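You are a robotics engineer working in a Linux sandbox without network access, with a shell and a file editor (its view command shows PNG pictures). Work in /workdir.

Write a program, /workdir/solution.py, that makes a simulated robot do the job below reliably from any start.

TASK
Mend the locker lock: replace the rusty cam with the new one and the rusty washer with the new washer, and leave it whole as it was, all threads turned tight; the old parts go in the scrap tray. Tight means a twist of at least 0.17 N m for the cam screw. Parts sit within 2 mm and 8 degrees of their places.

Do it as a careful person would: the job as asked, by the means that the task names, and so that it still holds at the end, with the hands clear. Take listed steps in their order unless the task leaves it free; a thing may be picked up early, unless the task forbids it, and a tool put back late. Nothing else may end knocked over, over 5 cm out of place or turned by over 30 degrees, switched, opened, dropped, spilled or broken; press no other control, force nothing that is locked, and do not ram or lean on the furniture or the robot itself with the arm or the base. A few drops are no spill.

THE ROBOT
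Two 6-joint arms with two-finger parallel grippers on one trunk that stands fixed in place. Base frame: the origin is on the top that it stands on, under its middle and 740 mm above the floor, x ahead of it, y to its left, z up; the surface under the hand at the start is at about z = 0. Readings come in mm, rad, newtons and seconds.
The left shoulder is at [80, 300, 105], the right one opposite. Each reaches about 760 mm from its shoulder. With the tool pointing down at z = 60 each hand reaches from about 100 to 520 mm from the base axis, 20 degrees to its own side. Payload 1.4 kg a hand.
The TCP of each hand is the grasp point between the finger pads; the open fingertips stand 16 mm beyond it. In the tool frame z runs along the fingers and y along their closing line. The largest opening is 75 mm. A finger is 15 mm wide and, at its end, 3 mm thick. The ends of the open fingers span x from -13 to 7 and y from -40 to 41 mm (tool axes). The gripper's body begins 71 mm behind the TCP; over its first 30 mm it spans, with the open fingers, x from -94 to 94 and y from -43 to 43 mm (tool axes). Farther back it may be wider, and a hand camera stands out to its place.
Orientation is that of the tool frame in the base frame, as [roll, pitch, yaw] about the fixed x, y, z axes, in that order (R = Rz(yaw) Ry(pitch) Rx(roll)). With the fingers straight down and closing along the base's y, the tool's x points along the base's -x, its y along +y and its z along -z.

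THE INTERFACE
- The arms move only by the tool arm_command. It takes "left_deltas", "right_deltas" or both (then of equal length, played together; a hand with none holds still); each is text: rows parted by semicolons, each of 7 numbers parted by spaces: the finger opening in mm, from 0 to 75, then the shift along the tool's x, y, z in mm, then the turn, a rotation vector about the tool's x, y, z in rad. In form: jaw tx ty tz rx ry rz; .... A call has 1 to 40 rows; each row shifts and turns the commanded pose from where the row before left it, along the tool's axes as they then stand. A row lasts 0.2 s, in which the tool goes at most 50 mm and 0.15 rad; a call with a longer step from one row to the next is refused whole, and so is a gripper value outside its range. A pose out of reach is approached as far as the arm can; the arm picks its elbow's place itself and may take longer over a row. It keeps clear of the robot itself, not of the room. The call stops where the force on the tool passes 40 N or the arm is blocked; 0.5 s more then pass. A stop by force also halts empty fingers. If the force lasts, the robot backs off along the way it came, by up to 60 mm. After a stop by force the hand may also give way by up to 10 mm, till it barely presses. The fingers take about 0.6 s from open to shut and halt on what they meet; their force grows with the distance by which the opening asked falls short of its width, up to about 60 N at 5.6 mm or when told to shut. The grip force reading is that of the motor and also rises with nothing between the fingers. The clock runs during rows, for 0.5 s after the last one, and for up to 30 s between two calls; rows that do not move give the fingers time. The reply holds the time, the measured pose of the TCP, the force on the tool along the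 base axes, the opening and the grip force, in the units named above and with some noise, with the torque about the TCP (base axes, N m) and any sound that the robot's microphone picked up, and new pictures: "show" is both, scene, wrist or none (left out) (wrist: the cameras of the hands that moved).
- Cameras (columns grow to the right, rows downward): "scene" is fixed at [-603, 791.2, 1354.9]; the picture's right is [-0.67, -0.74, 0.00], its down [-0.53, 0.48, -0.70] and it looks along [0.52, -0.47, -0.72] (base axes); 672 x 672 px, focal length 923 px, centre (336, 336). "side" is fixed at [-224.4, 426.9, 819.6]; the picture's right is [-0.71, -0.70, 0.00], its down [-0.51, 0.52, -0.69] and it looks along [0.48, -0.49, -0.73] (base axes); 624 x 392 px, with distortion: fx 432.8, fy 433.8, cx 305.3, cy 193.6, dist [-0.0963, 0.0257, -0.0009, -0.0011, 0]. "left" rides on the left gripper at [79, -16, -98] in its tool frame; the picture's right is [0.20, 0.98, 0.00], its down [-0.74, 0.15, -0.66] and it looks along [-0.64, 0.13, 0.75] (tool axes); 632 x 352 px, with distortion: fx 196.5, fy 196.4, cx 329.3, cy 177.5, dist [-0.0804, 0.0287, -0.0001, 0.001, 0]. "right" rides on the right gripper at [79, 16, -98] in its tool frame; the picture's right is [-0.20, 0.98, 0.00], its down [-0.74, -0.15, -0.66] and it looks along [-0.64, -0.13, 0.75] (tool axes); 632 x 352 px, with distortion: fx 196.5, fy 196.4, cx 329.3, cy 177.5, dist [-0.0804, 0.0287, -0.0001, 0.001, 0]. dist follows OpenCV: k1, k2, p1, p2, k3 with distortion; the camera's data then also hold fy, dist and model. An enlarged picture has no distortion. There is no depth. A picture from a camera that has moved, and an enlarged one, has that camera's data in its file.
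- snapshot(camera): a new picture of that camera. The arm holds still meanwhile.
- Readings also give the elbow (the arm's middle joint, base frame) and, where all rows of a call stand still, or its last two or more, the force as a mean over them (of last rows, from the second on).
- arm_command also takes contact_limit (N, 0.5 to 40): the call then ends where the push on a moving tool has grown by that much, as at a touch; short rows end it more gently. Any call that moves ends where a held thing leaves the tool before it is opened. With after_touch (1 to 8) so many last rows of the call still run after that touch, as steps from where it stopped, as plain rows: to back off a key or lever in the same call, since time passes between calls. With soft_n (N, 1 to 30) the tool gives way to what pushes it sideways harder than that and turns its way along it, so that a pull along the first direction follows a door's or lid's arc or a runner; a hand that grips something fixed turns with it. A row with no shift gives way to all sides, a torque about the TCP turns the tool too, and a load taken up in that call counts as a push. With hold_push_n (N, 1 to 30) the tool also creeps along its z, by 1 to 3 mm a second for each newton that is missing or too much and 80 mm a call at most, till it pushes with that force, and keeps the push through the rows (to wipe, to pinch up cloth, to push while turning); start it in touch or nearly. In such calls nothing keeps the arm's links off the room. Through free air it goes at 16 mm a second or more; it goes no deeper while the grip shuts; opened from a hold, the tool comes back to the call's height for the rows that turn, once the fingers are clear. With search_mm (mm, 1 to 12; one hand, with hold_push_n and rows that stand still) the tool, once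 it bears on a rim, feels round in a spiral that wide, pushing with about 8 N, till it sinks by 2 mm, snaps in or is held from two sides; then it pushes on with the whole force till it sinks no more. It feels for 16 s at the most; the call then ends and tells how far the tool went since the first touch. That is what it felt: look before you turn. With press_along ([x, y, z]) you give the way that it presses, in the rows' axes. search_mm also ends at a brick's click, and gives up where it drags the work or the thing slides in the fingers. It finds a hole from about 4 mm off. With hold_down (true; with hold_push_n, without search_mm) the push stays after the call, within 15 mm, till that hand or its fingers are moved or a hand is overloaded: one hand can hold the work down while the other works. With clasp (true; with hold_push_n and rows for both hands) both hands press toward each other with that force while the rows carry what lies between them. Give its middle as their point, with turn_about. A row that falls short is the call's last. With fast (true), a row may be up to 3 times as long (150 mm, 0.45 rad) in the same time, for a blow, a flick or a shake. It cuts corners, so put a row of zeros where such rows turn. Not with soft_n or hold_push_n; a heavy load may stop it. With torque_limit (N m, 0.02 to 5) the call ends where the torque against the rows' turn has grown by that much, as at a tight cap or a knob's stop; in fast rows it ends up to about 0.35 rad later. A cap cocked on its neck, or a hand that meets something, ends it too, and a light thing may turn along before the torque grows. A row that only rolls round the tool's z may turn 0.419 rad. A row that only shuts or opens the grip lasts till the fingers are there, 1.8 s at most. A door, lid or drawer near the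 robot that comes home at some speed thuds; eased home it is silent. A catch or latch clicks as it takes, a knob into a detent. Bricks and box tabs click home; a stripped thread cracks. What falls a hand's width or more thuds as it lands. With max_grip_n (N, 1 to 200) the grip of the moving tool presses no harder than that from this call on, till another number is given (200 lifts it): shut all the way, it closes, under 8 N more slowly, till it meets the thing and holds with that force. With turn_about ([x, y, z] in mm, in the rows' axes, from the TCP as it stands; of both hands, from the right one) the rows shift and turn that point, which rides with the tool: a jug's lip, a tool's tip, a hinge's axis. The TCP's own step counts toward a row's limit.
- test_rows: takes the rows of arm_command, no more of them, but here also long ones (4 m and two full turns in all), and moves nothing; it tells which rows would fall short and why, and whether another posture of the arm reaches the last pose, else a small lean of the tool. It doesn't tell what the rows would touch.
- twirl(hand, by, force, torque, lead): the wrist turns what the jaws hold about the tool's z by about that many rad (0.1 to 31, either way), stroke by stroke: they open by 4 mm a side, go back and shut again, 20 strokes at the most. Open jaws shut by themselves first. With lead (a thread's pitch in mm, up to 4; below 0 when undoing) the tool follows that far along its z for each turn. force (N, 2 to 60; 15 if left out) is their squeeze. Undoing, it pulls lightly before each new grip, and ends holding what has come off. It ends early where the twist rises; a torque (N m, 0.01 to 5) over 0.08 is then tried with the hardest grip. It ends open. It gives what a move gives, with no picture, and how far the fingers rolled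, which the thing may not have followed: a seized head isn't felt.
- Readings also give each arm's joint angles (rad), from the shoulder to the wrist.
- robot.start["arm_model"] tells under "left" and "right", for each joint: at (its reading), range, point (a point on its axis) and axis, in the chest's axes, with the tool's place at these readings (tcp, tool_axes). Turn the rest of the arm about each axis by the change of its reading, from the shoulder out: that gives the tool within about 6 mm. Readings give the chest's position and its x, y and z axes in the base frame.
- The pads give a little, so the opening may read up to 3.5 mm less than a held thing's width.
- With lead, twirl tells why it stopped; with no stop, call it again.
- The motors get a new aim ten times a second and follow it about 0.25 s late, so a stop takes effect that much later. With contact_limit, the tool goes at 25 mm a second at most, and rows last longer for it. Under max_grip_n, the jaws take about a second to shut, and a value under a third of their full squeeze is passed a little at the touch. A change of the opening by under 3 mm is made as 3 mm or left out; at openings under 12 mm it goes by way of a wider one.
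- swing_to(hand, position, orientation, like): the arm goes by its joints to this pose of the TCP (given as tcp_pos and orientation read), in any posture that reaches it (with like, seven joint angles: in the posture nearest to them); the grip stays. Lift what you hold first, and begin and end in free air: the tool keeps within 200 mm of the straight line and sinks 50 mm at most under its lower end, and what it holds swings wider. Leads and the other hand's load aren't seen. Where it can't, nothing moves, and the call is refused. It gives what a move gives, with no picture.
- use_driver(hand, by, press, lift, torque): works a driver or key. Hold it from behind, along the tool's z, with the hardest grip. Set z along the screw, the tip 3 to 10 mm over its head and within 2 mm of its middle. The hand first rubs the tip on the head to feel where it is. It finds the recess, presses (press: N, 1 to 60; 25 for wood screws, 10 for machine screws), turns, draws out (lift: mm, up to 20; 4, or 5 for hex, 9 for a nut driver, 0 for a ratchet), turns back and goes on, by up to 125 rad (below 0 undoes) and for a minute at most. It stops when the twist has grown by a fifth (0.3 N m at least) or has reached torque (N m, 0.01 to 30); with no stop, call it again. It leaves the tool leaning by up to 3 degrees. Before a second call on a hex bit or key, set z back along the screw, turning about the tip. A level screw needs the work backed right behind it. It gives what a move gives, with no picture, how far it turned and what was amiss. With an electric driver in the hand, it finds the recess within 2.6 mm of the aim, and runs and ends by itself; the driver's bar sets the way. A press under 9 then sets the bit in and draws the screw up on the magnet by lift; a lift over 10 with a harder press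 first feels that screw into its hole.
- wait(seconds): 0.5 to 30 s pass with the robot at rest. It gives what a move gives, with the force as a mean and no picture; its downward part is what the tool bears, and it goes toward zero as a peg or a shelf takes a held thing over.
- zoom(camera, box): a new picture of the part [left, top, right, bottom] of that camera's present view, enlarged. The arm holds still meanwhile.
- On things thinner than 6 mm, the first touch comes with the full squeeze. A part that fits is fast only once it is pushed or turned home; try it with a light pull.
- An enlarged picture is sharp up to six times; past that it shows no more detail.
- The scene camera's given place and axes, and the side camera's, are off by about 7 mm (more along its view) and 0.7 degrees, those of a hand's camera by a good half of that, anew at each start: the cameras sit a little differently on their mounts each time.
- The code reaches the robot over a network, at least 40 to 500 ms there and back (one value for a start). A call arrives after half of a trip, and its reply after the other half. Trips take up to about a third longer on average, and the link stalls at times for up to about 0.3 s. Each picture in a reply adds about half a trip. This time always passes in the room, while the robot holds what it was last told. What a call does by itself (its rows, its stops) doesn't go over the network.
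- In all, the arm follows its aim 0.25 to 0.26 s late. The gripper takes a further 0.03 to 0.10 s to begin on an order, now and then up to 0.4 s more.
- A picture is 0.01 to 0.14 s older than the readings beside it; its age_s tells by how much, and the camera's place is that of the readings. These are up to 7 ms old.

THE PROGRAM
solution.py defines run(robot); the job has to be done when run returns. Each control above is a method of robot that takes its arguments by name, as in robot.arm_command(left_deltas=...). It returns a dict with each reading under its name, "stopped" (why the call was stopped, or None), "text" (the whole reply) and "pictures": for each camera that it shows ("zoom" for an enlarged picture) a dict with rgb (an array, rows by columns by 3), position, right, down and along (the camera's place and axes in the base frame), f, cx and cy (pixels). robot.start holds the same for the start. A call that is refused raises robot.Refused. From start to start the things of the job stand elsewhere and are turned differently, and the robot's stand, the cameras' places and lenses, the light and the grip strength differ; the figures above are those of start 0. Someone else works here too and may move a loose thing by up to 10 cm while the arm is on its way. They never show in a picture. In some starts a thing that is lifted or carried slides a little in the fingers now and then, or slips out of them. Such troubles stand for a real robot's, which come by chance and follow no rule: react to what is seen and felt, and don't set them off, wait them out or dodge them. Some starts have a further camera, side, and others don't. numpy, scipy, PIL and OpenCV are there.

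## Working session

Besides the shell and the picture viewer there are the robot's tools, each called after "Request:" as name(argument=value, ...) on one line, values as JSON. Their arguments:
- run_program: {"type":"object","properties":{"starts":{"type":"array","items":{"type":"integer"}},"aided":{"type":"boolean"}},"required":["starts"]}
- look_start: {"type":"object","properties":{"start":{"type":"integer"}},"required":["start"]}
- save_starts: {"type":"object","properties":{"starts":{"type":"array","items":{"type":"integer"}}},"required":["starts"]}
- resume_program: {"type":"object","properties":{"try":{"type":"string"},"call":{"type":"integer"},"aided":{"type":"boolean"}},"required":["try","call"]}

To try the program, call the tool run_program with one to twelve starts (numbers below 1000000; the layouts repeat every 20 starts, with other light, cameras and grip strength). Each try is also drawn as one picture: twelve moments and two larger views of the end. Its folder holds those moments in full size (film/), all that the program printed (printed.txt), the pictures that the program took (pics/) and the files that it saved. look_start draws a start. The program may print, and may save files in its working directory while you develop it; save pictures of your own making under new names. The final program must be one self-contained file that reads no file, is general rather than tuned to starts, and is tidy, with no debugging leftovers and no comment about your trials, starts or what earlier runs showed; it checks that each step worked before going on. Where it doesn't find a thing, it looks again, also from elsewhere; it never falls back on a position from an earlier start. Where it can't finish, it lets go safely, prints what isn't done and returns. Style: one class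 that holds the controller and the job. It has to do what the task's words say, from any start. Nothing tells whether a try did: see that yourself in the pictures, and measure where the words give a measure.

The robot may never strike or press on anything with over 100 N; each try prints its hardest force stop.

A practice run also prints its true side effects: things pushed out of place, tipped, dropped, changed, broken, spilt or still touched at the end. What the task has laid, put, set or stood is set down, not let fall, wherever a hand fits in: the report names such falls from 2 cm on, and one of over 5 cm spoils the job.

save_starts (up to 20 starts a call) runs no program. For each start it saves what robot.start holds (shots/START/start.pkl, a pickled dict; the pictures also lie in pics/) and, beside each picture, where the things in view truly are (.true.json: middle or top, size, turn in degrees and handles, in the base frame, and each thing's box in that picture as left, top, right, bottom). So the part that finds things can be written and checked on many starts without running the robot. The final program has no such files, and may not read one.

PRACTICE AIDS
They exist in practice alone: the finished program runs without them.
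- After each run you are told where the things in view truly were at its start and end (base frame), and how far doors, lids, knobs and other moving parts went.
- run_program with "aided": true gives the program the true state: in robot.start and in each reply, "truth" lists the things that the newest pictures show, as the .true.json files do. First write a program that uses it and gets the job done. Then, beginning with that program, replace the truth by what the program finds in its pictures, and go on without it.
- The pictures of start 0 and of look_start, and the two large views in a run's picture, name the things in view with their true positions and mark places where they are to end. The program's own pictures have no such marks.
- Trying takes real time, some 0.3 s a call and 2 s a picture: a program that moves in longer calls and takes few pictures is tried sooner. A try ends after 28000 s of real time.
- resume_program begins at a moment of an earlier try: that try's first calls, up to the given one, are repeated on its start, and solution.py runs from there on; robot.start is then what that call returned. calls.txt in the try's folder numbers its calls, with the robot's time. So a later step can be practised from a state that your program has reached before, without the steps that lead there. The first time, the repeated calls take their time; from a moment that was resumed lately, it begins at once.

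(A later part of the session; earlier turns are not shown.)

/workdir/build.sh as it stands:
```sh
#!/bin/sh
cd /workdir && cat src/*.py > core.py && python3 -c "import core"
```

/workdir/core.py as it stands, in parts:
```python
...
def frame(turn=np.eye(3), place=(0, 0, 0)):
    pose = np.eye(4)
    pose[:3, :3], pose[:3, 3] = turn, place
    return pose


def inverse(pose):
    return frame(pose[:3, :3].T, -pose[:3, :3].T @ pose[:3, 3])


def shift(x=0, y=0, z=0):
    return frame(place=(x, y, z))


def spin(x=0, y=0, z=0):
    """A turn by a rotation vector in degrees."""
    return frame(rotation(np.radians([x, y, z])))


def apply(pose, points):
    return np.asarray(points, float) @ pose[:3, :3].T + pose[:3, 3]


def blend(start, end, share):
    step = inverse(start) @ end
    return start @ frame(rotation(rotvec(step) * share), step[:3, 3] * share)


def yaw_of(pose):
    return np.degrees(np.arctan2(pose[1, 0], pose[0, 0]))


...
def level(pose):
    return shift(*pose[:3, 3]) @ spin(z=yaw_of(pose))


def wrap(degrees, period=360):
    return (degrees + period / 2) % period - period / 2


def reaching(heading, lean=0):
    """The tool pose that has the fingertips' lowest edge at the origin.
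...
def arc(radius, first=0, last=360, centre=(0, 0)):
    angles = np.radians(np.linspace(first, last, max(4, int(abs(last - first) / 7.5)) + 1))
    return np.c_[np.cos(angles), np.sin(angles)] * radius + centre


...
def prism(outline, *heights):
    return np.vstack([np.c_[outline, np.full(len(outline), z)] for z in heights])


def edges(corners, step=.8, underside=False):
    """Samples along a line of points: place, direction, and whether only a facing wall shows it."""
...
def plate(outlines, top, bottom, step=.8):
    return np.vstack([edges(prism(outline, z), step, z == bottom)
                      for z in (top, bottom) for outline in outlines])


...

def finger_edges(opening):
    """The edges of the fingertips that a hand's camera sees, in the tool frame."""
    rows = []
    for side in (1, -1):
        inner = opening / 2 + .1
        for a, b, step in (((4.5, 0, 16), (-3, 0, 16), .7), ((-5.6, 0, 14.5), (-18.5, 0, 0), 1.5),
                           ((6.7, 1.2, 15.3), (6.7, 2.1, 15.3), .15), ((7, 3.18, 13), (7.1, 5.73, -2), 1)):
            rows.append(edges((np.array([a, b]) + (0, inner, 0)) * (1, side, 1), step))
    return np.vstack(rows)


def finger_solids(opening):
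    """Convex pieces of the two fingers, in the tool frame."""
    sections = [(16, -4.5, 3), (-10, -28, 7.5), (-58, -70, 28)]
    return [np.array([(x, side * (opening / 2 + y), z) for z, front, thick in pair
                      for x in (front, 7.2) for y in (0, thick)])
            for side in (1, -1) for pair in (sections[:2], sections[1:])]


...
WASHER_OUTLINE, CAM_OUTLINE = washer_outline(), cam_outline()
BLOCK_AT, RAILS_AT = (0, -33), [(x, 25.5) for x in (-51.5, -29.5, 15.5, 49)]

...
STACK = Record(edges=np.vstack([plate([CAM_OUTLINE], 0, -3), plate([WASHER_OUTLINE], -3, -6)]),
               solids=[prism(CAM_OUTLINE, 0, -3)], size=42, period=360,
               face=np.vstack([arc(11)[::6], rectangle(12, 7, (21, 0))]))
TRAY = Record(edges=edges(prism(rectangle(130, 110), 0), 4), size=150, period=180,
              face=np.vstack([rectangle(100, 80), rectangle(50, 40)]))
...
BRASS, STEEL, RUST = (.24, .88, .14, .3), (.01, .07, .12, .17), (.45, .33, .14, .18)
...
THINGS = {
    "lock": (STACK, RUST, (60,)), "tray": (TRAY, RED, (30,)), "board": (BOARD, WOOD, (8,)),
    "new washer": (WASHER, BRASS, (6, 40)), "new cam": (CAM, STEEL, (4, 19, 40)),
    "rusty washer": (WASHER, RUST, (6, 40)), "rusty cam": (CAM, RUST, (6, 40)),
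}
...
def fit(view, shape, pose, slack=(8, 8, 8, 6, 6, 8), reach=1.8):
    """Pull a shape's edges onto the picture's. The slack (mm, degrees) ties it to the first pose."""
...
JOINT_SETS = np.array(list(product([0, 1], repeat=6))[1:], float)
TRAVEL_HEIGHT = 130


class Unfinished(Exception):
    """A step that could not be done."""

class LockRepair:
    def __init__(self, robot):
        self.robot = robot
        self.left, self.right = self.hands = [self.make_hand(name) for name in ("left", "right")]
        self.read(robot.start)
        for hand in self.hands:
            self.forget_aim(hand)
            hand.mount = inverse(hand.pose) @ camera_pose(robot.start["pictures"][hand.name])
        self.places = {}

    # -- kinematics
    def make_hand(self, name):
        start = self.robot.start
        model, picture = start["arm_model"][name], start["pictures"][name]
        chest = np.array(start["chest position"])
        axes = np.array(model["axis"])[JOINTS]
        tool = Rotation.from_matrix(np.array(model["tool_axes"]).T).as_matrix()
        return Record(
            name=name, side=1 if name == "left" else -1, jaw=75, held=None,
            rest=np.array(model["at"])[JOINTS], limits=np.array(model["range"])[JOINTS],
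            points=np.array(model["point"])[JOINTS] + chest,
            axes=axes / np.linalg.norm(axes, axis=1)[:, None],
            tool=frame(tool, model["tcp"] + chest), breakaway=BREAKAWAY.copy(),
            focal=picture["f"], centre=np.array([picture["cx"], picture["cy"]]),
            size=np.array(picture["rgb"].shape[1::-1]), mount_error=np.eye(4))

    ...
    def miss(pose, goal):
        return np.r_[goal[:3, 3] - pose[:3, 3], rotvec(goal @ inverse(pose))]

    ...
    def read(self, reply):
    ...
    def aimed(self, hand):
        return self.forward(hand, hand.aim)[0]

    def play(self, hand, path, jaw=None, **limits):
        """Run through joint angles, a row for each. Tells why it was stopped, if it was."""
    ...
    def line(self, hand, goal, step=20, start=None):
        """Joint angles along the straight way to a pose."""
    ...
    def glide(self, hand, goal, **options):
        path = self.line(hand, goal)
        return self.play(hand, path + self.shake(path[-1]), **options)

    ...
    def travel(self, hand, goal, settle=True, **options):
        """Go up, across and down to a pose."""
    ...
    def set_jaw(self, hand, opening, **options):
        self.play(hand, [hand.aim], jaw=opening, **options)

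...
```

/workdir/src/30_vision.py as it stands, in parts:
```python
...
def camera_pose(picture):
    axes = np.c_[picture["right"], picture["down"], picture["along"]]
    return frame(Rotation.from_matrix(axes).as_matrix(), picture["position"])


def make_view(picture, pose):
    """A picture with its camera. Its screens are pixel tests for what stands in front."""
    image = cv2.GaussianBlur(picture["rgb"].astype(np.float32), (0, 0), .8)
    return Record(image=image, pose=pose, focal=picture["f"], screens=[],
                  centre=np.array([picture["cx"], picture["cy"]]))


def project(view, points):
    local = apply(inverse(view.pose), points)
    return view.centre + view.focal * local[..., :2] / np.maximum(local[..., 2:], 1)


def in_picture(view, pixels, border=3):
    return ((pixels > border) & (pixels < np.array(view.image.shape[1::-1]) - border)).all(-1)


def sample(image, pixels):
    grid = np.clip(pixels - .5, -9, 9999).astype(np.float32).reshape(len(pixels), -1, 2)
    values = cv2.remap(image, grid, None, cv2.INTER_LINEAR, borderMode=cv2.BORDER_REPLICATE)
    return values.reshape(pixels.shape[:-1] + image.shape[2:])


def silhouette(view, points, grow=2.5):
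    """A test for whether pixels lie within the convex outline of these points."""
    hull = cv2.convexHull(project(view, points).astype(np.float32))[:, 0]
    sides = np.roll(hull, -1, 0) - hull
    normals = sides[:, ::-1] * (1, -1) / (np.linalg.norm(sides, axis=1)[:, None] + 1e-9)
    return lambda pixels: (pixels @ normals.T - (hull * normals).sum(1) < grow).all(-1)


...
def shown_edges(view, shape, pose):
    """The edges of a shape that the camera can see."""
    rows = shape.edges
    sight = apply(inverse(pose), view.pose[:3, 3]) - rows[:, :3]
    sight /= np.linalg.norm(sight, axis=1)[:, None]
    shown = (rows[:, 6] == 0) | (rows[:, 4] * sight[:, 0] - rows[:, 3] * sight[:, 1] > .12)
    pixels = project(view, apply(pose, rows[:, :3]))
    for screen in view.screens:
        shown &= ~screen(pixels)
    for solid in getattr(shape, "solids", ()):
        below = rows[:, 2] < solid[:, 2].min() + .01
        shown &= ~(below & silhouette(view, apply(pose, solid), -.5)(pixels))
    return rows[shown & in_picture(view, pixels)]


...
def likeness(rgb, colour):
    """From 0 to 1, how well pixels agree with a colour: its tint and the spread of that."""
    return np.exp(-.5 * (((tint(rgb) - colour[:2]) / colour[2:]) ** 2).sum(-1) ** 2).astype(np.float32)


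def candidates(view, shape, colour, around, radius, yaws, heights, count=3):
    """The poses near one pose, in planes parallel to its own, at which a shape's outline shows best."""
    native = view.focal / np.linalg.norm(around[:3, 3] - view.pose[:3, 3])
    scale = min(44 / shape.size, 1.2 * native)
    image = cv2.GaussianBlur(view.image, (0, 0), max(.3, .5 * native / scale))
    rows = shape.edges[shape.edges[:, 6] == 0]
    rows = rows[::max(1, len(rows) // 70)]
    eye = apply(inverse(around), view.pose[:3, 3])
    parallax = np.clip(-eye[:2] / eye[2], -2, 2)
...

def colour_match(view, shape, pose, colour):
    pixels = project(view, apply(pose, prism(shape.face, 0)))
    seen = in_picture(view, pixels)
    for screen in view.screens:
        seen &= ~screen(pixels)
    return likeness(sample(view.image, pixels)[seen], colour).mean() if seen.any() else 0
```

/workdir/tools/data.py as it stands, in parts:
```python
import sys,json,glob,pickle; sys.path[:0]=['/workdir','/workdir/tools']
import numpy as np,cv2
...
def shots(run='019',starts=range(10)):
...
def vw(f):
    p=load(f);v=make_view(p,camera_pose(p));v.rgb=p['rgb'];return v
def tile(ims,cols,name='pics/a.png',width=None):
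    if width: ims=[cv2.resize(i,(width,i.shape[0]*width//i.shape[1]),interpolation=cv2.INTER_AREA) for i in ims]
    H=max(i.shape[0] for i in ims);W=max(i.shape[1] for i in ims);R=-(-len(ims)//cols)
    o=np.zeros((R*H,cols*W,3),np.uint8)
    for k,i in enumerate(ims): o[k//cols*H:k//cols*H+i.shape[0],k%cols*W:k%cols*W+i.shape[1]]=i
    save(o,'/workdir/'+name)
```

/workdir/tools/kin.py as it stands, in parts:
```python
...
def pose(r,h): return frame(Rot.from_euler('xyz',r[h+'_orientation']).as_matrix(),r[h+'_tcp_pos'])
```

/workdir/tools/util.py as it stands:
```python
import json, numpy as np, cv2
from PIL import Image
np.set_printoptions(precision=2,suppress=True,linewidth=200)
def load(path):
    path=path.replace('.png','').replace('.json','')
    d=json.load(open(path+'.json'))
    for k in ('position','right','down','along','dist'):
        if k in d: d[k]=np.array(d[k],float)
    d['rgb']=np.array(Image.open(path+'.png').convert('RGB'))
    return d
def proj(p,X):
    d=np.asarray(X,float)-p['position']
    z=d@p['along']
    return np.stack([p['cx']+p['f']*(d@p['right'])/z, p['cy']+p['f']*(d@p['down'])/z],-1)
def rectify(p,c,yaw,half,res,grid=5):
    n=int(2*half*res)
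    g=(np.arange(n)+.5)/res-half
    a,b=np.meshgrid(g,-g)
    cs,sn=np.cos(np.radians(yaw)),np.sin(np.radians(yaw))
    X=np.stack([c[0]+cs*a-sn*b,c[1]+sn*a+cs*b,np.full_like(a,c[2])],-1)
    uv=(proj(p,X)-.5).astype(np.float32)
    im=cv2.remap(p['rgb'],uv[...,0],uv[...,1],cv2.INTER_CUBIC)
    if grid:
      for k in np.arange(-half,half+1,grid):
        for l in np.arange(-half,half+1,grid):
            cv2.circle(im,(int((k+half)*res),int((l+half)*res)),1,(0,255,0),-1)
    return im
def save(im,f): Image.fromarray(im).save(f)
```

```bash
cd /workdir && cat >> tools/data.py <<'E'
def overlay(v,items,k=2,crop=None):
    im=cv2.resize(v.rgb,None,fx=k,fy=k,interpolation=cv2.INTER_CUBIC)
    for (sh,T),c in zip(items,[(0,255,0),(255,0,255),(0,255,255),(255,255,0)]):
        for x,y in project(v,apply(T,shown_edges(v,sh,T)[:,:3])): cv2.circle(im,(int(x*k),int(y*k)),1,c,-1)
    if crop is not None:
        x,y=(project(v,crop[0])*k).astype(int);r=int(crop[1]*k*v.focal/np.linalg.norm(crop[0]-v.pose[:3,3]))
        im=cv2.resize(np.pad(im,((r,r),(r,r),(0,0)))[max(y,0):y+2*r,max(x,0):x+2*r],(480,480))
    return im
E
cat > /tmp/t.py <<'E'
import sys; sys.path.insert(0,'/workdir/tools')
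from data import *
np.set_printoptions(precision=2,suppress=True,linewidth=200)
SC=Record(edges=np.vstack([plate([arc(7.5)],1.2,0),edges(prism(arc(5),1.2),.8,True),edges(prism(arc(4.5),5)),edges(prism(arc(5),4.2),.8,True)]),size=16)
ims=[]
fs=sorted(glob.glob('runs/016_start5/pics/*zoom.png'))
for f,h in [(fs[2],0),(fs[4],0),(fs[6],0),(fs[13],1.4),(fs[19],2.8),('runs/017_start5/pics/314_zoom.png',6.6)]:
    v=vw(f)
    F=max([fit(v,STACK,p) for _,p in candidates(v,STACK,RUST,shift(303,-180,62)@spin(z=92),25,(-6,0,6),(-6,0,6))],key=lambda f:f.score)
    T=F.pose@shift(z=h);print(F.score)
    ims.append(overlay(v,[(SC,T)],4,(apply(T,[0,0,2]),11)))
tile(ims,3)
E
python3 /tmp/t.py
```

```text
0.7074216134373471
0.8086749238159505
0.8706650355191768
0.8645655290767087
0.8605056831243941
0.8701959070037897
```

View /workdir/pics/a.png

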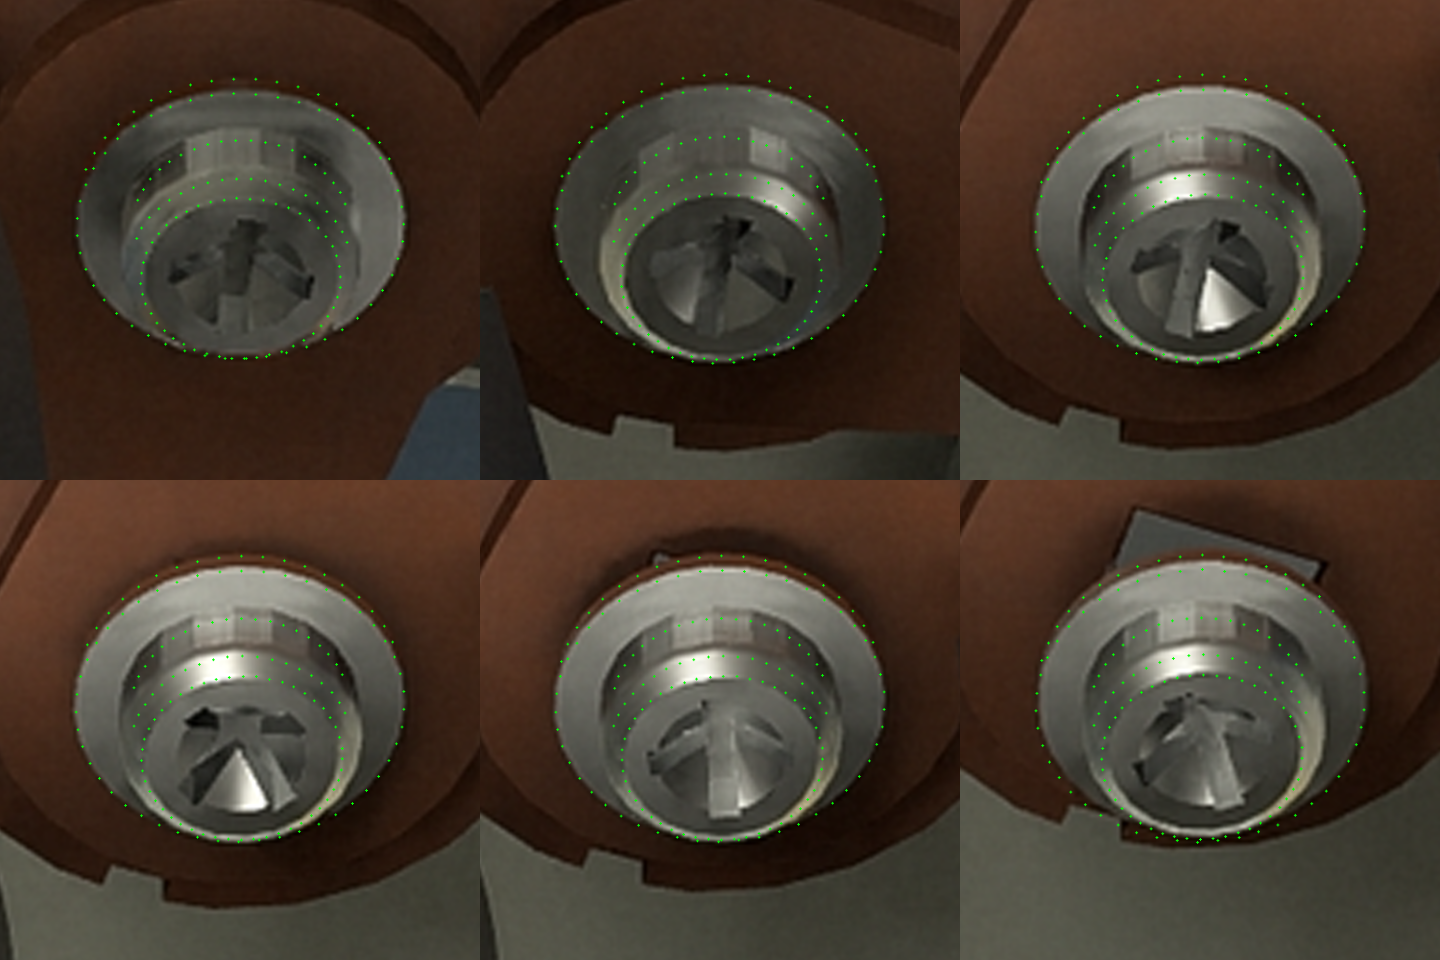

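```bash
cd /workdir && cat > /tmp/t.py <<'E'
import sys; sys.path.insert(0,'/workdir/tools')
from data import *
S=shots();ims=[]
for st,k in ((0,5),(5,4),(8,5),(3,3)):
    s=[s for s in S if s.start==st and s.tag=='survey'][k];v=vw(s.file)
    c=np.array(s.truth['rusty cam']['centre'])+[0,-10.5,1.5]
    F=max([fit(v,STACK,p,slack=(8,8,5,2,2,4)) for _,p in candidates(v,STACK,RUST,shift(*c)@spin(z=90),45,(-6,0,6),(0,))],key=lambda f:f.score)
    g=np.dstack([*np.meshgrid((np.arange(720)+.5)/2-280,160-(np.arange(640)+.5)/2),np.zeros((640,720))])
    im=sample(v.rgb,project(v,apply(F.pose,g+[0,0,-12])))
    for x in range(-280,80,20):
        for y in range(-140,160,20): cv2.circle(im,((x+280)*2,(160-y)*2),2 if x%100==0 and y%100==0 else 1,(0,255,0) if x and y else (255,0,0),-1)
    ims.append(im)
tile(ims,2)
E
python3 /tmp/t.py
```

```text
(no output)
```

View /workdir/pics/a.png

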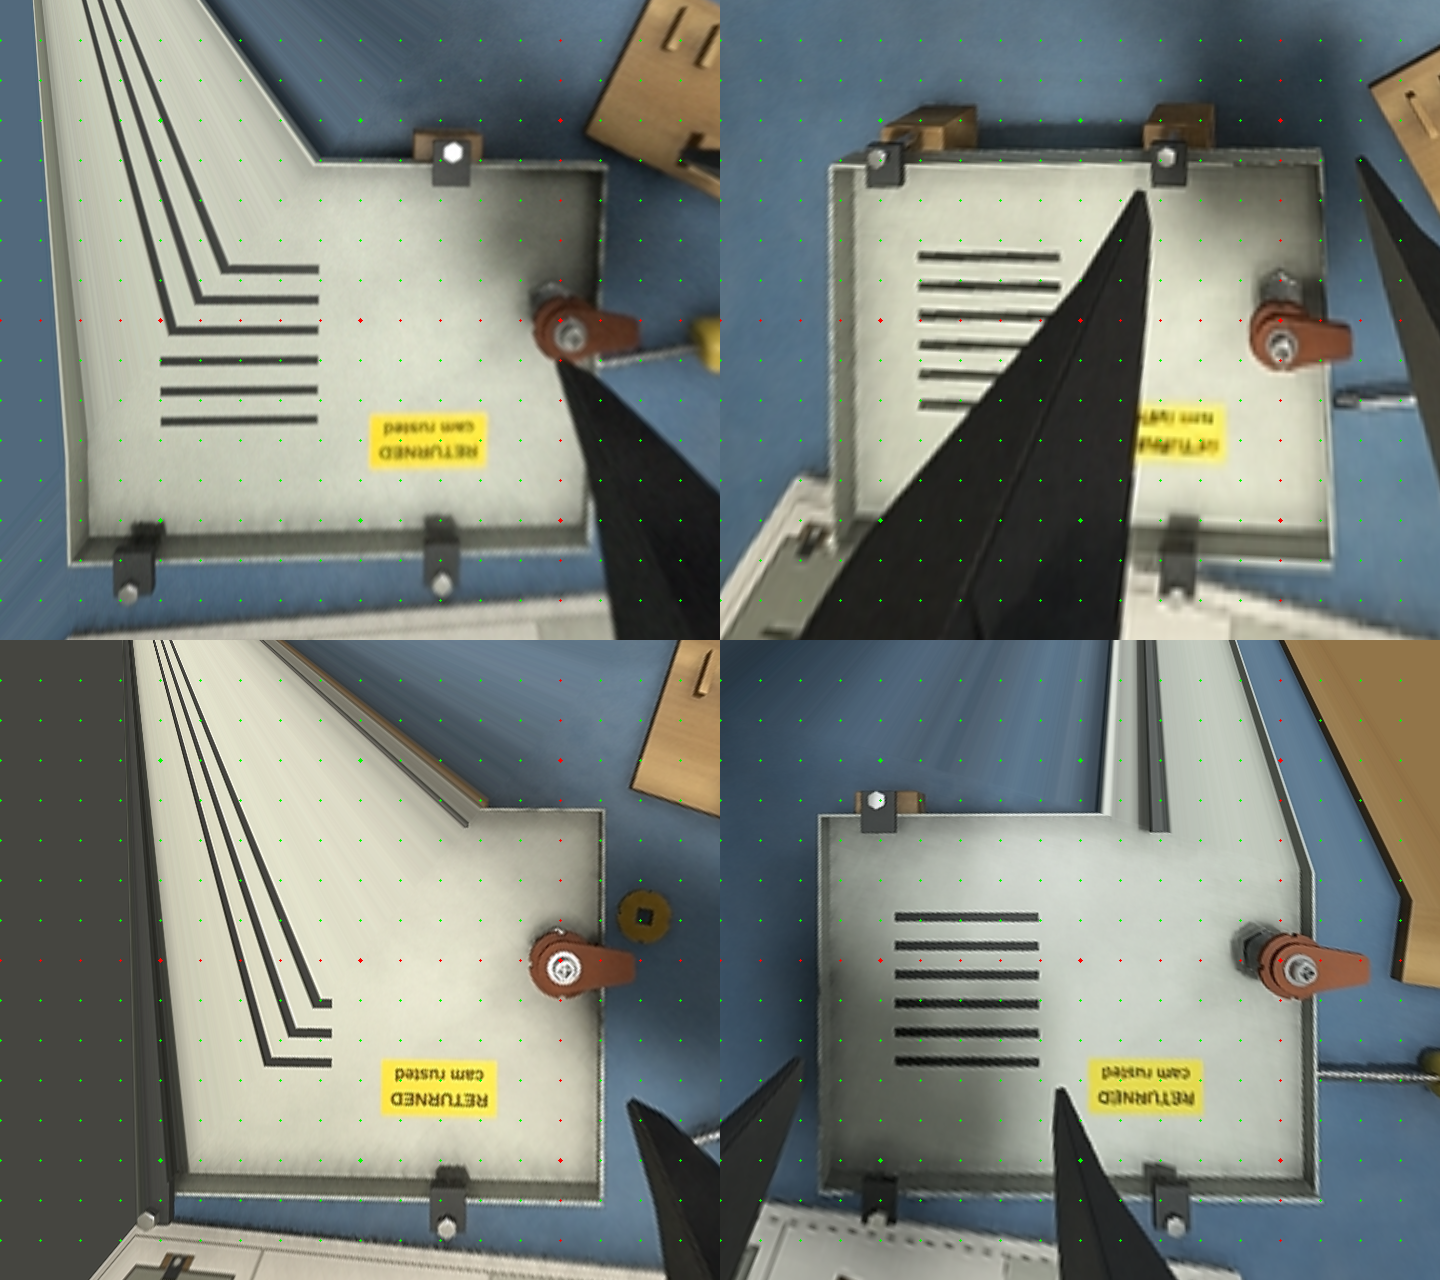

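```bash
cd /workdir && cat > /tmp/t.py <<'E'
import sys; sys.path.insert(0,'/workdir/tools')
from data import *
ims=[]
for f in ('shots/7/pics/000_scene','shots/13/pics/000_scene','shots/12/pics/000_scene','runs/019_start7/pics/'+sorted(__import__('os').listdir('runs/019_start7/pics'))[0][:0]+'000_scene'):
    v=vw(f);P=[prism(arc(55),0,40),prism(arc(35),100,200)]
    k=3;im=cv2.resize(v.rgb,None,fx=k,fy=k,interpolation=cv2.INTER_CUBIC)
    for p in P:
        for x,y in project(v,p): cv2.circle(im,(int(x*k),int(y*k)),1,(0,255,0),-1)
    x,y=(project(v,[0,0,100.])*k).astype(int);ims.append(np.pad(im,((400,400),(400,400),(0,0)))[y+100:y+700,x+150:x+650])
tile(ims[:3],3)
E
python3 /tmp/t.py
```

```text
(no output)
```

View /workdir/pics/a.png

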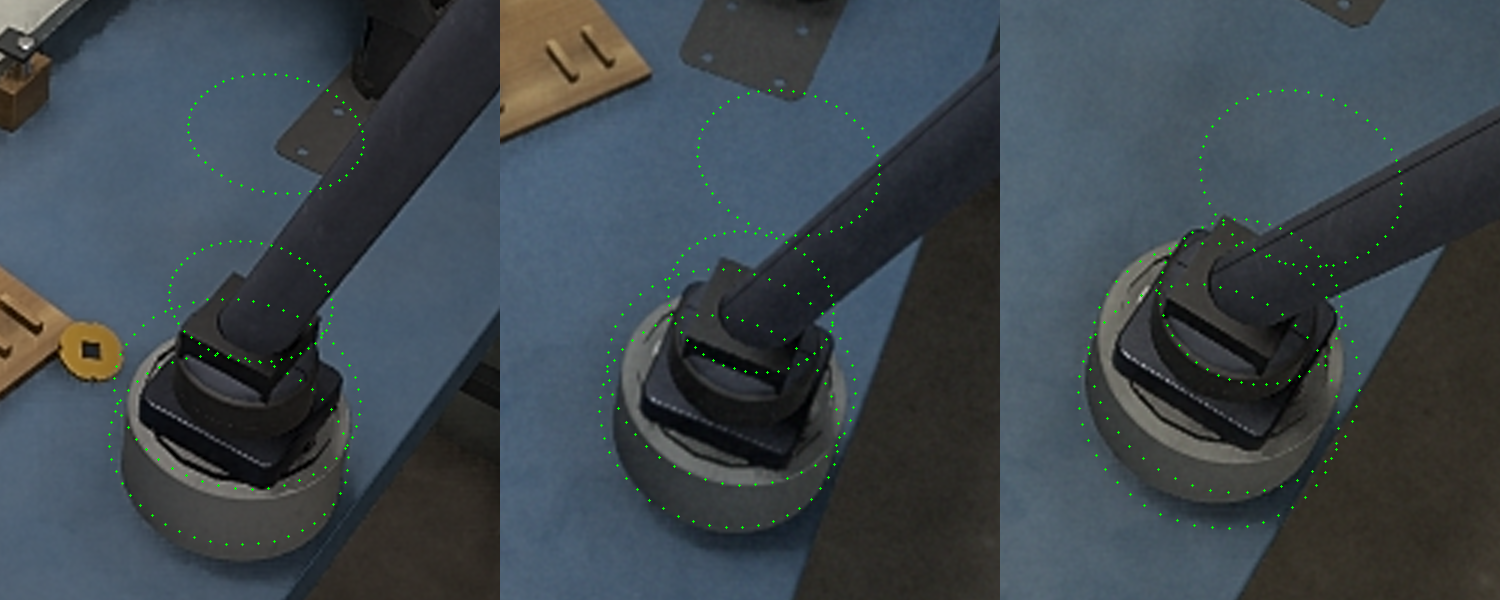

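```bash
cd /workdir/src && python3 - <<'E'
s=open('20_shapes.py').read()
s=s.replace('''def finger_edges(opening):
    """The edges of the fingertips that a hand's camera sees, in the tool frame."""''','''def fingertips(opening):
    """The fingers' edges that a hand's camera sees, in the tool's axes, from the fingers' end."""''')
s=s.replace('''(np.array([a, b]) + (0, inner, 0)) * (1, side, 1), step))
    return np.vstack(rows)''','''(np.array([a, b]) + (0, inner, -16)) * (1, side, 1), step))
    return Record(edges=np.vstack(rows), size=35)''')
s=s.replace('''TRAY = Record''','''SCREW = Record(edges=np.vstack([plate([arc(7.5)], 1, 0), edges(prism(arc(4.5), 5)),
                                *[edges(prism(arc(5.5), z), underside=True) for z in (1, 3.8)]]),
               solids=[prism(arc(5.5), 1, 4.4)], size=20, period=360,
               hull=np.vstack([prism(arc(7.5), 0, 1), prism(arc(5.2), 5), prism(arc(3), -10)]))
TRAY = Record''')
s=s.replace('''BLOCK_AT, RAILS_AT''','''PITCH = 1.
BLOCK_AT, RAILS_AT''')
open('20_shapes.py','w').write(s)
s=open('30_vision.py').read()
i=s.index('def candidates');j=s.index('def colour_match')
s=s[:i]+'''def unscreened(view, pixels):
    seen = in_picture(view, pixels)
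    for screen in view.screens:
        seen &= ~screen(pixels)
    return seen


def edge_maps(view, plane, scale, cells, colour):
    """The picture laid onto a plane: how strong its edges are in eight directions, then its colour."""
    native = view.focal / np.linalg.norm(plane[:3, 3] - view.pose[:3, 3])
    image = cv2.GaussianBlur(view.image, (0, 0), max(.3, .5 * native / scale))
    axis = np.arange(-cells, cells + 1) / scale
    pixels = project(view, apply(plane, np.dstack([*np.meshgrid(axis, axis), np.zeros((len(axis),) * 2)])))
    seen, top = unscreened(view, pixels), cv2.GaussianBlur(sample(image, pixels), (0, 0), .8)
    dx, dy = (cv2.Sobel(np.log(top + 12), cv2.CV_32F, k, 1 - k) / 8 for k in (1, 0))
    slopes = [np.linalg.norm(dx * float(np.cos(a)) + dy * float(np.sin(a)), axis=2)
              for a in np.arange(8) * np.pi / 8]
    slopes = [np.maximum(slopes[k] - .7 * slopes[k - 4], 0) for k in range(8)]
    maps = [np.where(seen, slope / (slope + .05), np.float32(.2)) for slope in slopes]
    return maps + [np.where(seen, likeness(top, colour), np.float32(.4))] if colour else maps


def candidates(view, shape, colour, around, radius, yaws=(0,), heights=(0,)):
    """Scores and poses, best first, where a shape shows in planes parallel to that of a given pose."""
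    scale = min(44 / shape.size, 1.2 * view.focal / np.linalg.norm(around[:3, 3] - view.pose[:3, 3]))
    rows = shape.edges[shape.edges[:, 6] == 0]
    rows = rows[::max(1, len(rows) // 70)]
    pad = int((np.linalg.norm(rows[:, :2], axis=1) + 2 * np.abs(rows[:, 2])).max() * scale) + 2
    free, found = int(radius * scale), []

    def gather(maps, points, layers):
        cells = np.clip(np.round(points * scale), -pad, pad).astype(int) + pad
        return sum(maps[k][y:y + 2 * free + 1, x:x + 2 * free + 1]
                   for (x, y), k in zip(cells, layers)) / len(cells)

    for height in heights:
        plane = around @ shift(z=height)
        maps = edge_maps(view, plane, scale, free + pad, colour)
        eye = apply(inverse(plane), view.pose[:3, 3])
        for yaw in yaws:
            ends = apply(spin(z=yaw), [rows[:, :3], rows[:, :3] + rows[:, 3:6]]) - eye
            points, ahead = eye[:2] - ends[..., :2] * eye[2] / ends[..., 2:]
            across = np.arctan2(*(ahead - points).T[::-1]) * 8 / np.pi + 4
            score = gather(maps, points, np.round(across).astype(int) % 8)
            if colour:
                score *= .25 + gather(maps, shape.face @ spin(z=yaw)[:2, :2].T, [8] * len(shape.face))
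            y, x = np.unravel_index(score.argmax(), score.shape)
            found.append((score[y, x], plane @ shift((x - free) / scale, (y - free) / scale) @ spin(z=yaw)))
    return sorted(found, key=lambda each: -each[0])


def measure(view, shape, starts, colour=None, least=.55, **options):
    """The best fit of a shape from several first poses, or None if the shape isn't there."""
    best = max((fit(view, shape, pose, **options) for pose in starts), key=lambda each: each.score)
    if best.score < least or best.share < .25:
        return None
    if colour:
        pixels = project(view, apply(best.pose, prism(shape.face, 0)))
        seen = unscreened(view, pixels)
        if not seen.any() or likeness(sample(view.image, pixels)[seen], colour).mean() < .35:
            return None
    return best.pose


def search(view, shape, guess, radius, colour=None, yaws=(-6, 0, 6), heights=(-5, 0, 5), **options):
    """The pose of a shape within a radius of a guess, or None."""
    starts = [pose for _, pose in candidates(view, shape, colour, guess, radius, yaws, heights)[:4]]
    return measure(view, shape, starts, colour, reach=shape.size / 18, **options)


'''
s=s.replace('''    pixels = project(view, apply(pose, rows[:, :3]))
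    for screen in view.screens:
        shown &= ~screen(pixels)
''','''    pixels = project(view, apply(pose, rows[:, :3]))
''').replace("rows[shown & in_picture(view, pixels)]","rows[shown & unscreened(view, pixels)]")
open('30_vision.py','w').write(s)
s=open('50_controller.py').read()
s=s.replace('''            hand.mount = inverse(hand.pose) @ camera_pose(robot.start["pictures"][hand.name])
''','''            hand.stated_mount = inverse(hand.pose) @ camera_pose(robot.start["pictures"][hand.name])
            hand.mount = hand.stated_mount
''').replace(", mount_error=np.eye(4))",")")
s=s.replace("        self.places = {}\n","        self.places, self.ring = {}, {}\n")
open('50_controller.py','w').write(s)
E
cat > 60_sight.py <<'E'
    def park(self, hand):
        self.travel(hand, shift(360, 400 * hand.side, 115) @ reaching(15 * hand.side), settle=False)

    # -- sight

    def look(self, hand, point=None, span=56):
        """A picture from a hand's camera: all of its view, or so many mm around a point."""
        half, middle = hand.size / 2, hand.size / 2
        if point is not None:
            local = apply(inverse(hand.pose @ hand.mount), point)
            depth = max(local[2], 30)
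            half = half * np.clip(span * hand.focal / depth / hand.size[1], 1 / 6, 1)
            middle = np.clip(hand.centre + hand.focal * local[:2] / depth, half, hand.size - half)
        box = [int(round(x)) for x in (*(middle - half), *(middle + half))]
        picture = self.robot.zoom(camera=hand.name, box=box)["pictures"]["zoom"]
        hand.pose = camera_pose(picture) @ inverse(hand.stated_mount)
        view = make_view(picture, hand.pose @ hand.mount)
        view.screens = [silhouette(view, apply(hand.pose, solid), 4) for solid in finger_solids(hand.width)]
        return view

    def calibrate(self, hand):
        """Find out where the camera truly sits on the hand, from where it sees the fingertips."""
        for x, y, heading in VIEWPOINTS:
            self.travel(hand, self.viewpoint(hand, x, y, heading), settle=False, jaw=60)
            view = self.look(hand, apply(hand.pose, (3, 0, 8)), 55)
            view.screens, tips = [], hand.pose @ shift(z=16)
            seen = search(view, fingertips(hand.width), tips, 20, yaws=(0,), heights=range(-9, 10, 3),
                          least=.64, slack=(9, 9, 9, .05, .05, .05))
            if seen is not None:
                hand.mount = shift(*-(inverse(tips) @ seen)[:3, 3]) @ hand.mount
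                return
        raise Unfinished(f"the {hand.name} camera doesn't show its fingers")

    @staticmethod
    def viewpoint(hand, x, y, heading):
        return shift(x, y * hand.side, 140) @ reaching(-heading * hand.side)

    def spot(self, hand, names):
        """Search a hand's whole view for things and note where they are. Returns those not found."""
        wide, missing = self.look(hand), []
        ground = shift(*apply(hand.pose, (-20, 0, 0))[:2])
        for name in names:
            shape, colour, heights = THINGS[name]
            ranked, tried = candidates(wide, shape, colour, ground, 230, range(0, shape.period, 12), heights), []
            for score, guess in ranked:
                if score < .38 or len(tried) == 2:
                    break
                if all(np.linalg.norm(guess[:2, 3] - other) > 30 for other in tried):
                    tried.append(guess[:2, 3])
                    if self.locate(hand, name, guess, 20) is not None:
                        break
            if name not in self.places:
                missing.append(name)
        return missing

    def locate(self, hand, name, guess, radius):
        """Measure a thing that lies about level near a guess, and note where it is. None if it doesn't."""
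        shape, colour, _ = THINGS[name]
        view = self.look(hand, guess[:3, 3], 1.3 * shape.size + 1.6 * radius)
        pose = search(view, shape, level(guess), radius, colour, range(0, shape.period, 10), (-12, 0, 12))
        if pose is None or not -25 < pose[2, 3] < 90:
            return None
        self.places[name] = pose
        return pose

    def survey(self, names, hands=None):
        """Look from one place after another until all these things are found."""
        for name in names:
            self.places.pop(name, None)
        for viewpoints in (VIEWPOINTS[:3], VIEWPOINTS[3:]):
            for hand in hands or self.hands:
                self.make_room(hand)
                for viewpoint in viewpoints:
                    self.travel(hand, self.viewpoint(hand, *viewpoint), settle=False)
                    names = self.spot(hand, names)
                    if not names:
                        return
        raise Unfinished("not found: " + ", ".join(names))

    def make_room(self, hand):
        other = self.left if hand is self.right else self.right
        if other.pose[1, 3] * other.side < 280:
            self.park(other)

E
cat > 70_screw.py <<'E'
    # -- the screw

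    def see_lock(self, hand, guess, radius=8, screw_height=None):
        """The pose of the cam on its washer, by a close look."""
        for wider in (0, 15, 30):
            view = self.look(hand, apply(guess, (9, 0, 0)), 44 + 1.6 * (radius + wider))
            if screw_height is not None:
                view.screens.append(silhouette(view, apply(guess @ shift(z=screw_height), SCREW.hull[:-49])))
            pose = search(view, STACK, guess, radius + wider)
            if pose is not None:
                return pose, view
        raise Unfinished("the lock isn't to be seen")

    def over_lock(self, lock, heading, height):
        return lock @ shift(z=height) @ reaching(heading - yaw_of(lock))

    def map_lock(self):
        """Measure the lock all along a stroke, as the readings' error changes with the wrist's turn."""
        hand, lock = self.right, level(self.places["lock"])
        headings = self.bearing(hand, lock[:3, 3]) + np.linspace(STROKE, -STROKE, 5)
        self.travel(hand, self.over_lock(lock, headings[0], 50), settle=False, jaw=50)
        lock = self.see_lock(hand, lock, 40)[0]
        for heading in headings:
            self.play(hand, self.orbit(hand, lambda _: lock, heading, 22))
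            lock = self.ring[heading] = self.see_lock(hand, lock, 12)[0]
        self.places["lock"] = self.ring[headings[2]]

    def lock_at(self, heading):
        headings = sorted(self.ring)
        share = np.interp(heading, headings, range(len(headings)))
        index = min(int(share), len(headings) - 2)
        return blend(self.ring[headings[index]], self.ring[headings[index + 1]], share - index)

    def heading(self, hand, pose):
        """Which way a tool pose faces, within half a turn of the arm's own direction."""
        bearing = self.bearing(hand, pose[:3, 3])
        return bearing + wrap(yaw_of(pose) + 180 - bearing)

    def orbit(self, hand, lock_at, heading, height):
        """The way of the open hand round the lock's axis to a heading, at a height over the cam."""
        first = self.heading(hand, self.aimed(hand))
        path = self.line(hand, self.over_lock(lock_at(first), first, height))
        for between in np.linspace(first, heading, int(abs(heading - first) / 7.5) + 2)[1:]:
            path += self.line(hand, self.over_lock(lock_at(between), between, height), start=path[-1])
        return path

    def twist(self, turn, pull=0, step=7.5, **limits):
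        """Turn the gripped screw by so many degrees (undoing if above 0), aiming mm above its thread."""
        hand = self.right
        first = self.heading(hand, hand.pose)
        grip = inverse(self.lock_at(first)) @ hand.pose
        path = [hand.aim]
        for angle in np.linspace(0, turn, int(abs(turn) / step) + 2):
            goal = self.lock_at(first + angle) @ shift(z=PITCH * angle / 360) @ spin(z=angle) @ grip
            path += self.line(hand, shift(z=pull) @ goal, start=path[-1])
        return self.play(hand, path[1:], **limits), goal

    def see_screw(self, heading, height):
        """The screw's pose in the lock and its height over the cam, which is about the one given."""
        hand = self.right
        lock, view = self.see_lock(hand, self.lock_at(heading), 5, height)
        view.screens.pop()
        starts = [lock @ shift(z=max(height + more, 0)) for more in (0, -.8, .8, -1.6, 1.6)]
        screw = measure(view, SCREW, starts, least=.4, slack=(.15, .15, 1, .1, .1, .1), reach=.5)
        if screw is None:
            return None, height
        return screw, (inverse(lock) @ screw)[2, 3]

    def grip_screw(self, heading, height):
        """Take the head of the screw that stands in the lock. Returns the screw's height."""
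        hand = self.right
        for attempt in range(4):
            self.play(hand, self.orbit(hand, self.lock_at, heading, height + 10), jaw=24)
            screw, height = self.see_screw(heading, height)
            if screw is None:
                continue
            goal = self.over_lock(screw, heading, 1.7)
            self.trim(hand, goal, (1.2, 1.2, .55, 2.5))
            self.set_jaw(hand, 0, max_grip_n=200)
            if 7.5 < hand.width < 11:
                return height
            self.set_jaw(hand, 24)
        raise Unfinished("the screw's head can't be gripped")

    def unscrew(self):
        """Undo the screw stroke by stroke under a light pull, until it comes away in the fingers."""
        hand, height = self.right, 0
        for _ in range(30):
            height = self.grip_screw(min(self.ring), height)
            stopped, threaded = self.twist(2 * STROKE, pull=14)
            if stopped is None and (hand.pose - threaded)[2, 3] > 4:
                return
            if stopped is None:
                self.twist(-15, pull=8)
                height += PITCH * (2 * STROKE - 15) / 360
            self.set_jaw(hand, 24)
        raise Unfinished("the screw doesn't come out")

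E
cat > 90_job.py <<'E'
    # -- the job

    def get_ready(self):
        names = ["tray", "new cam", "new washer", "board", "lock"]
        for hand in self.hands:
            self.make_room(hand)
            self.calibrate(hand)
            names = self.spot(hand, names)
        if names:
            self.survey(names, self.hands[::-1])
        self.make_room(self.right)


def run(robot):
    LockRepair(robot).run()
E
python3 - <<'E'
s=open('50_controller.py').read()
s=s.replace('''TRAVEL_HEIGHT = 130
''','''TRAVEL_HEIGHT = 130
STROKE = 105  # degrees that the hand turns to either side of the arm's direction
VIEWPOINTS = [(200, 190, 10), (300, 200, 0), (240, 110, 60),  # x, y and heading toward the middle
              (300, 330, -20), (170, 100, 30), (340, 80, 30), (230, 300, 90), (200, 380, -30)]
''')
open('50_controller.py','w').write(s)
E
cd .. && ./build.sh && cat > tools/dev.py <<'E'
import sys,pickle,glob,os,traceback; sys.path.insert(0,'/workdir')
import core
from core import *
np.set_printoptions(precision=2,suppress=True,linewidth=200)
LOG=open('log.txt','w')
def log(*a): print(*a,file=LOG,flush=True)
class Counted:
    def __init__(s,robot,n=0): s.r=robot;s.n=n;s.start=robot.start;s.Refused=robot.Refused;s.last=robot.start;s.truth={}
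    def __getattr__(s,name):
        f=getattr(s.r,name)
        def call(**kw):
            r=f(**kw);s.n+=1
            if 'time_s' in r: s.last=r
            for t in r.get('truth',[]): s.truth[t['name']]=t
            if r.get('stopped'): log(s.n,'STOP',r['stopped'][:110])
            for l in r.get('text','').split('\n'):
                if 'sound' in l or 'heard' in l: log(s.n,'SOUND',l)
            return r
        return call
NAMES={id(v):k for k,v in vars(core).items() if isinstance(v,Record)}
FITS=[];CUR=[None]
_measure=core.measure
def measure(view,shape,starts,colour=None,least=.55,**o):
    got=[];_fit=core.fit
    def fit(*a,**k): got.append(_fit(*a,**k));return got[-1]
    core.fit=fit
    try: r=_measure(view,shape,starts,colour,least,**o)
    finally: core.fit=_fit
    b=max(got,key=lambda f:f.score);J=CUR[0];n=NAMES.get(id(shape),'?')
    FITS.append((view.n,n,view.pose,b.pose,apply(b.pose,shown_edges(view,shape,b.pose)[:,:3]),r is not None))
    log(view.n,'  fit',n,'OK' if r is not None else 'NO',f'{b.score:.2f} {b.share:.2f}',b.pose[:3,3],f'yaw {yaw_of(b.pose):.1f}',np.degrees(b.pose[:2,2]).round(1))
    return r
core.measure=measure
class Dev(LockRepair):
    def __init__(s,robot,resume=None):
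        CUR[0]=s;s.nudges=[]
        if resume is None: super().__init__(Counted(robot))
        else:
            d=pickle.load(open(resume,'rb'));n=d.pop('n');s.__dict__.update(d);s.robot=Counted(robot,n);s.nudges=[]
    def mark(s,name):
        d={k:v for k,v in s.__dict__.items() if k not in('robot','nudges')};d['n']=s.robot.n
        pickle.dump(d,open(name+'.pkl','wb'));print('mark',name,s.robot.n,s.robot.last['time_s']);log('mark',name,s.robot.n)
    def look(s,*a,**k):
        v=super().look(*a,**k);v.n=s.robot.n;return v
    def nudge(s,hand,step,learn=True):
        q=hand.joints;b=hand.breakaway.copy();super().nudge(hand,step,learn);s.nudges.append((hand.name,step,hand.joints-q,b,learn))
    def trim(s,hand,goal,*a,**k):
        n=s.robot.n;e0=s.miss(hand.pose,goal);r=super().trim(hand,goal,*a,**k);e=s.miss(hand.pose,goal)
        log(s.robot.n,'  trim',r,s.robot.n-n,e0[:3].round(1),'->',e[:3],np.degrees(e[3:]).round(1));return r
    def say(s,*a):
        log(s.robot.n,*a)
    def true(s,*names):
        return [(n,s.robot.truth[n]['centre'],s.robot.truth[n]['yaw'],s.robot.truth[n]['tilt']) for n in names if n in s.robot.truth]
    def done(s): pickle.dump((FITS,s.nudges),open('fits.pkl','wb'))
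def traced(name):
    def f(s,*a,**k):
        r=getattr(LockRepair,name)(s,*a,**k)
        log(s.robot.n,name,[x if isinstance(x,(str,int)) else round(x,2) if isinstance(x,float) else getattr(x,'name','.') for x in a],'->',r if isinstance(r,(str,bool,float,int)) else '','w',s.left.width,s.right.width,'t',s.robot.last['time_s']);return r
    setattr(Dev,name,f)
for n in ('grip_screw','twist','calibrate','map_lock'): traced(n)
def go(robot,body,resume=None):
    J=Dev(robot,resume)
    try: body(J)
    except Exception: print(traceback.format_exc()[-700:])
    finally: J.done()
E
cat > solution.py <<'E'
import sys; sys.path.insert(0,'/workdir/tools')
from dev import *
def body(J):
    J.get_ready();J.mark('ready');J.map_lock();J.mark('mapped');J.unscrew();J.mark('out')
    h=J.right;J.glide(h,shift(z=12)@h.pose);J.look(h,apply(h.pose,[0,0,20]),30)
def run(robot): go(robot,body)
E
```

```text
(no output)
```

Request:
run_program(starts=[5,3], aided=true)

```text
start 5: the program ran to its end; ended at 297 s after 151 calls; force stops 0; side effects: rp cam old is still touched; picture: runs/020_start5/film.png
truly, at the start (base frame, mm): new washer middle [218.0, 0.0, 10.0], turned 21.0 degrees; new cam middle [175.0, -29.0, 18.0], turned -62.0 degrees; cam screw middle [300.0, -190.0, 57.0], turned -90.0 degrees; rusty cam middle [300.0, -179.0, 58.0], turned -90.0 degrees; rusty washer middle [300.0, -190.0, 55.0], turned -90.0 degrees; scrap tray top [235.0, 135.0, 4.0], turned -110.0 degrees; leaflet middle [578.0, -308.0, 133.0], turned -103.0 degrees; red scrap tray middle [235.0, 135.0, 15.0], turned -110.0 degrees; cross screwdriver middle [371.0, -60.0, 15.0], turned -81.0 degrees; spares board middle [213.0, -48.0, 10.0], turned -62.0 degrees
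truly, at the end (base frame, mm): new washer middle [218.0, 0.0, 10.0], turned 21.0 degrees; new cam middle [175.0, -29.0, 18.0], turned -62.0 degrees; cam screw middle [300.0, -190.0, 60.0], turned 145.0 degrees; rusty cam middle [300.0, -179.0, 59.0], turned -90.0 degrees; rusty washer middle [300.0, -190.0, 56.0], turned -90.0 degrees; scrap tray top [235.0, 135.0, 4.0], turned -110.0 degrees; cross screwdriver middle [371.0, -60.0, 15.0], turned -81.0 degrees; spares board middle [213.0, -48.0, 10.0], turned -62.0 degrees; leaflet middle [578.0, -308.0, 133.0], turned -103.0 degrees; red scrap tray middle [235.0, 135.0, 15.0], turned -110.0 degrees
mark ready 12 12.6
mark mapped 24 36.5
Traceback (most recent call last):
  File "/workdir/tools/dev.py", line 63, in go
    try: body(J)
         ~~~~^^^
  File "solution.py", line 4, in body
    J.get_ready();J.mark('ready');J.map_lock();J.mark('mapped');J.unscrew();J.mark('out')
                                                                ~~~~~~~~~^^
  File "/workdir/core.py", line 740, in unscrew
    height = self.grip_screw(min(self.ring), height)
  File "/workdir/tools/dev.py", line 57, in f
    r=getattr(LockRepair,name)(s,*a,**k)
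  File "/workdir/core.py", line 734, in grip_screw
    raise Unfinished("the screw's head can't be gripped")
core.Unfinished: the screw's head can't be gripped

start 3: the program ran to its end; ended at 472 s after 207 calls; force stops 0; side effects: rp screw is still touched; picture: runs/020_start3/film.png
truly, at the start (base frame, mm): new washer middle [187.0, 101.0, 2.0], turned -68.0 degrees; new cam middle [268.0, 174.0, 18.0], turned -98.0 degrees; cam screw middle [300.0, -40.0, 57.0], turned -90.0 degrees; rusty cam middle [300.0, -29.0, 58.0], turned -90.0 degrees; rusty washer middle [300.0, -40.0, 55.0], turned -90.0 degrees; scrap tray top [301.0, 326.0, 4.0], turned -69.0 degrees; red scrap tray middle [301.0, 326.0, 15.0], turned -69.0 degrees; leaflet middle [574.0, -256.0, 133.0], turned -97.0 degrees; spares board middle [288.0, 137.0, 10.0], turned -98.0 degrees; cross screwdriver middle [383.0, 75.0, 15.0], turned -89.0 degrees
truly, at the end (base frame, mm): new washer middle [187.0, 101.0, 2.0], turned -68.0 degrees; new cam middle [268.0, 174.0, 18.0], turned -98.0 degrees; cam screw middle [317.0, -52.0, 83.0], turned 99.0 degrees; rusty cam middle [300.0, -29.0, 59.0], turned -90.0 degrees; rusty washer middle [300.0, -40.0, 56.0], turned -90.0 degrees; scrap tray top [301.0, 326.0, 4.0], turned -69.0 degrees; red scrap tray middle [301.0, 326.0, 15.0], turned -69.0 degrees; cross screwdriver middle [383.0, 75.0, 15.0], turned -89.0 degrees; spares board middle [288.0, 137.0, 10.0], turned -98.0 degrees; leaflet middle [574.0, -256.0, 133.0], turned -97.0 degrees
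mark ready 18 18.5
mark mapped 30 38.7
mark out 205 467.9
```

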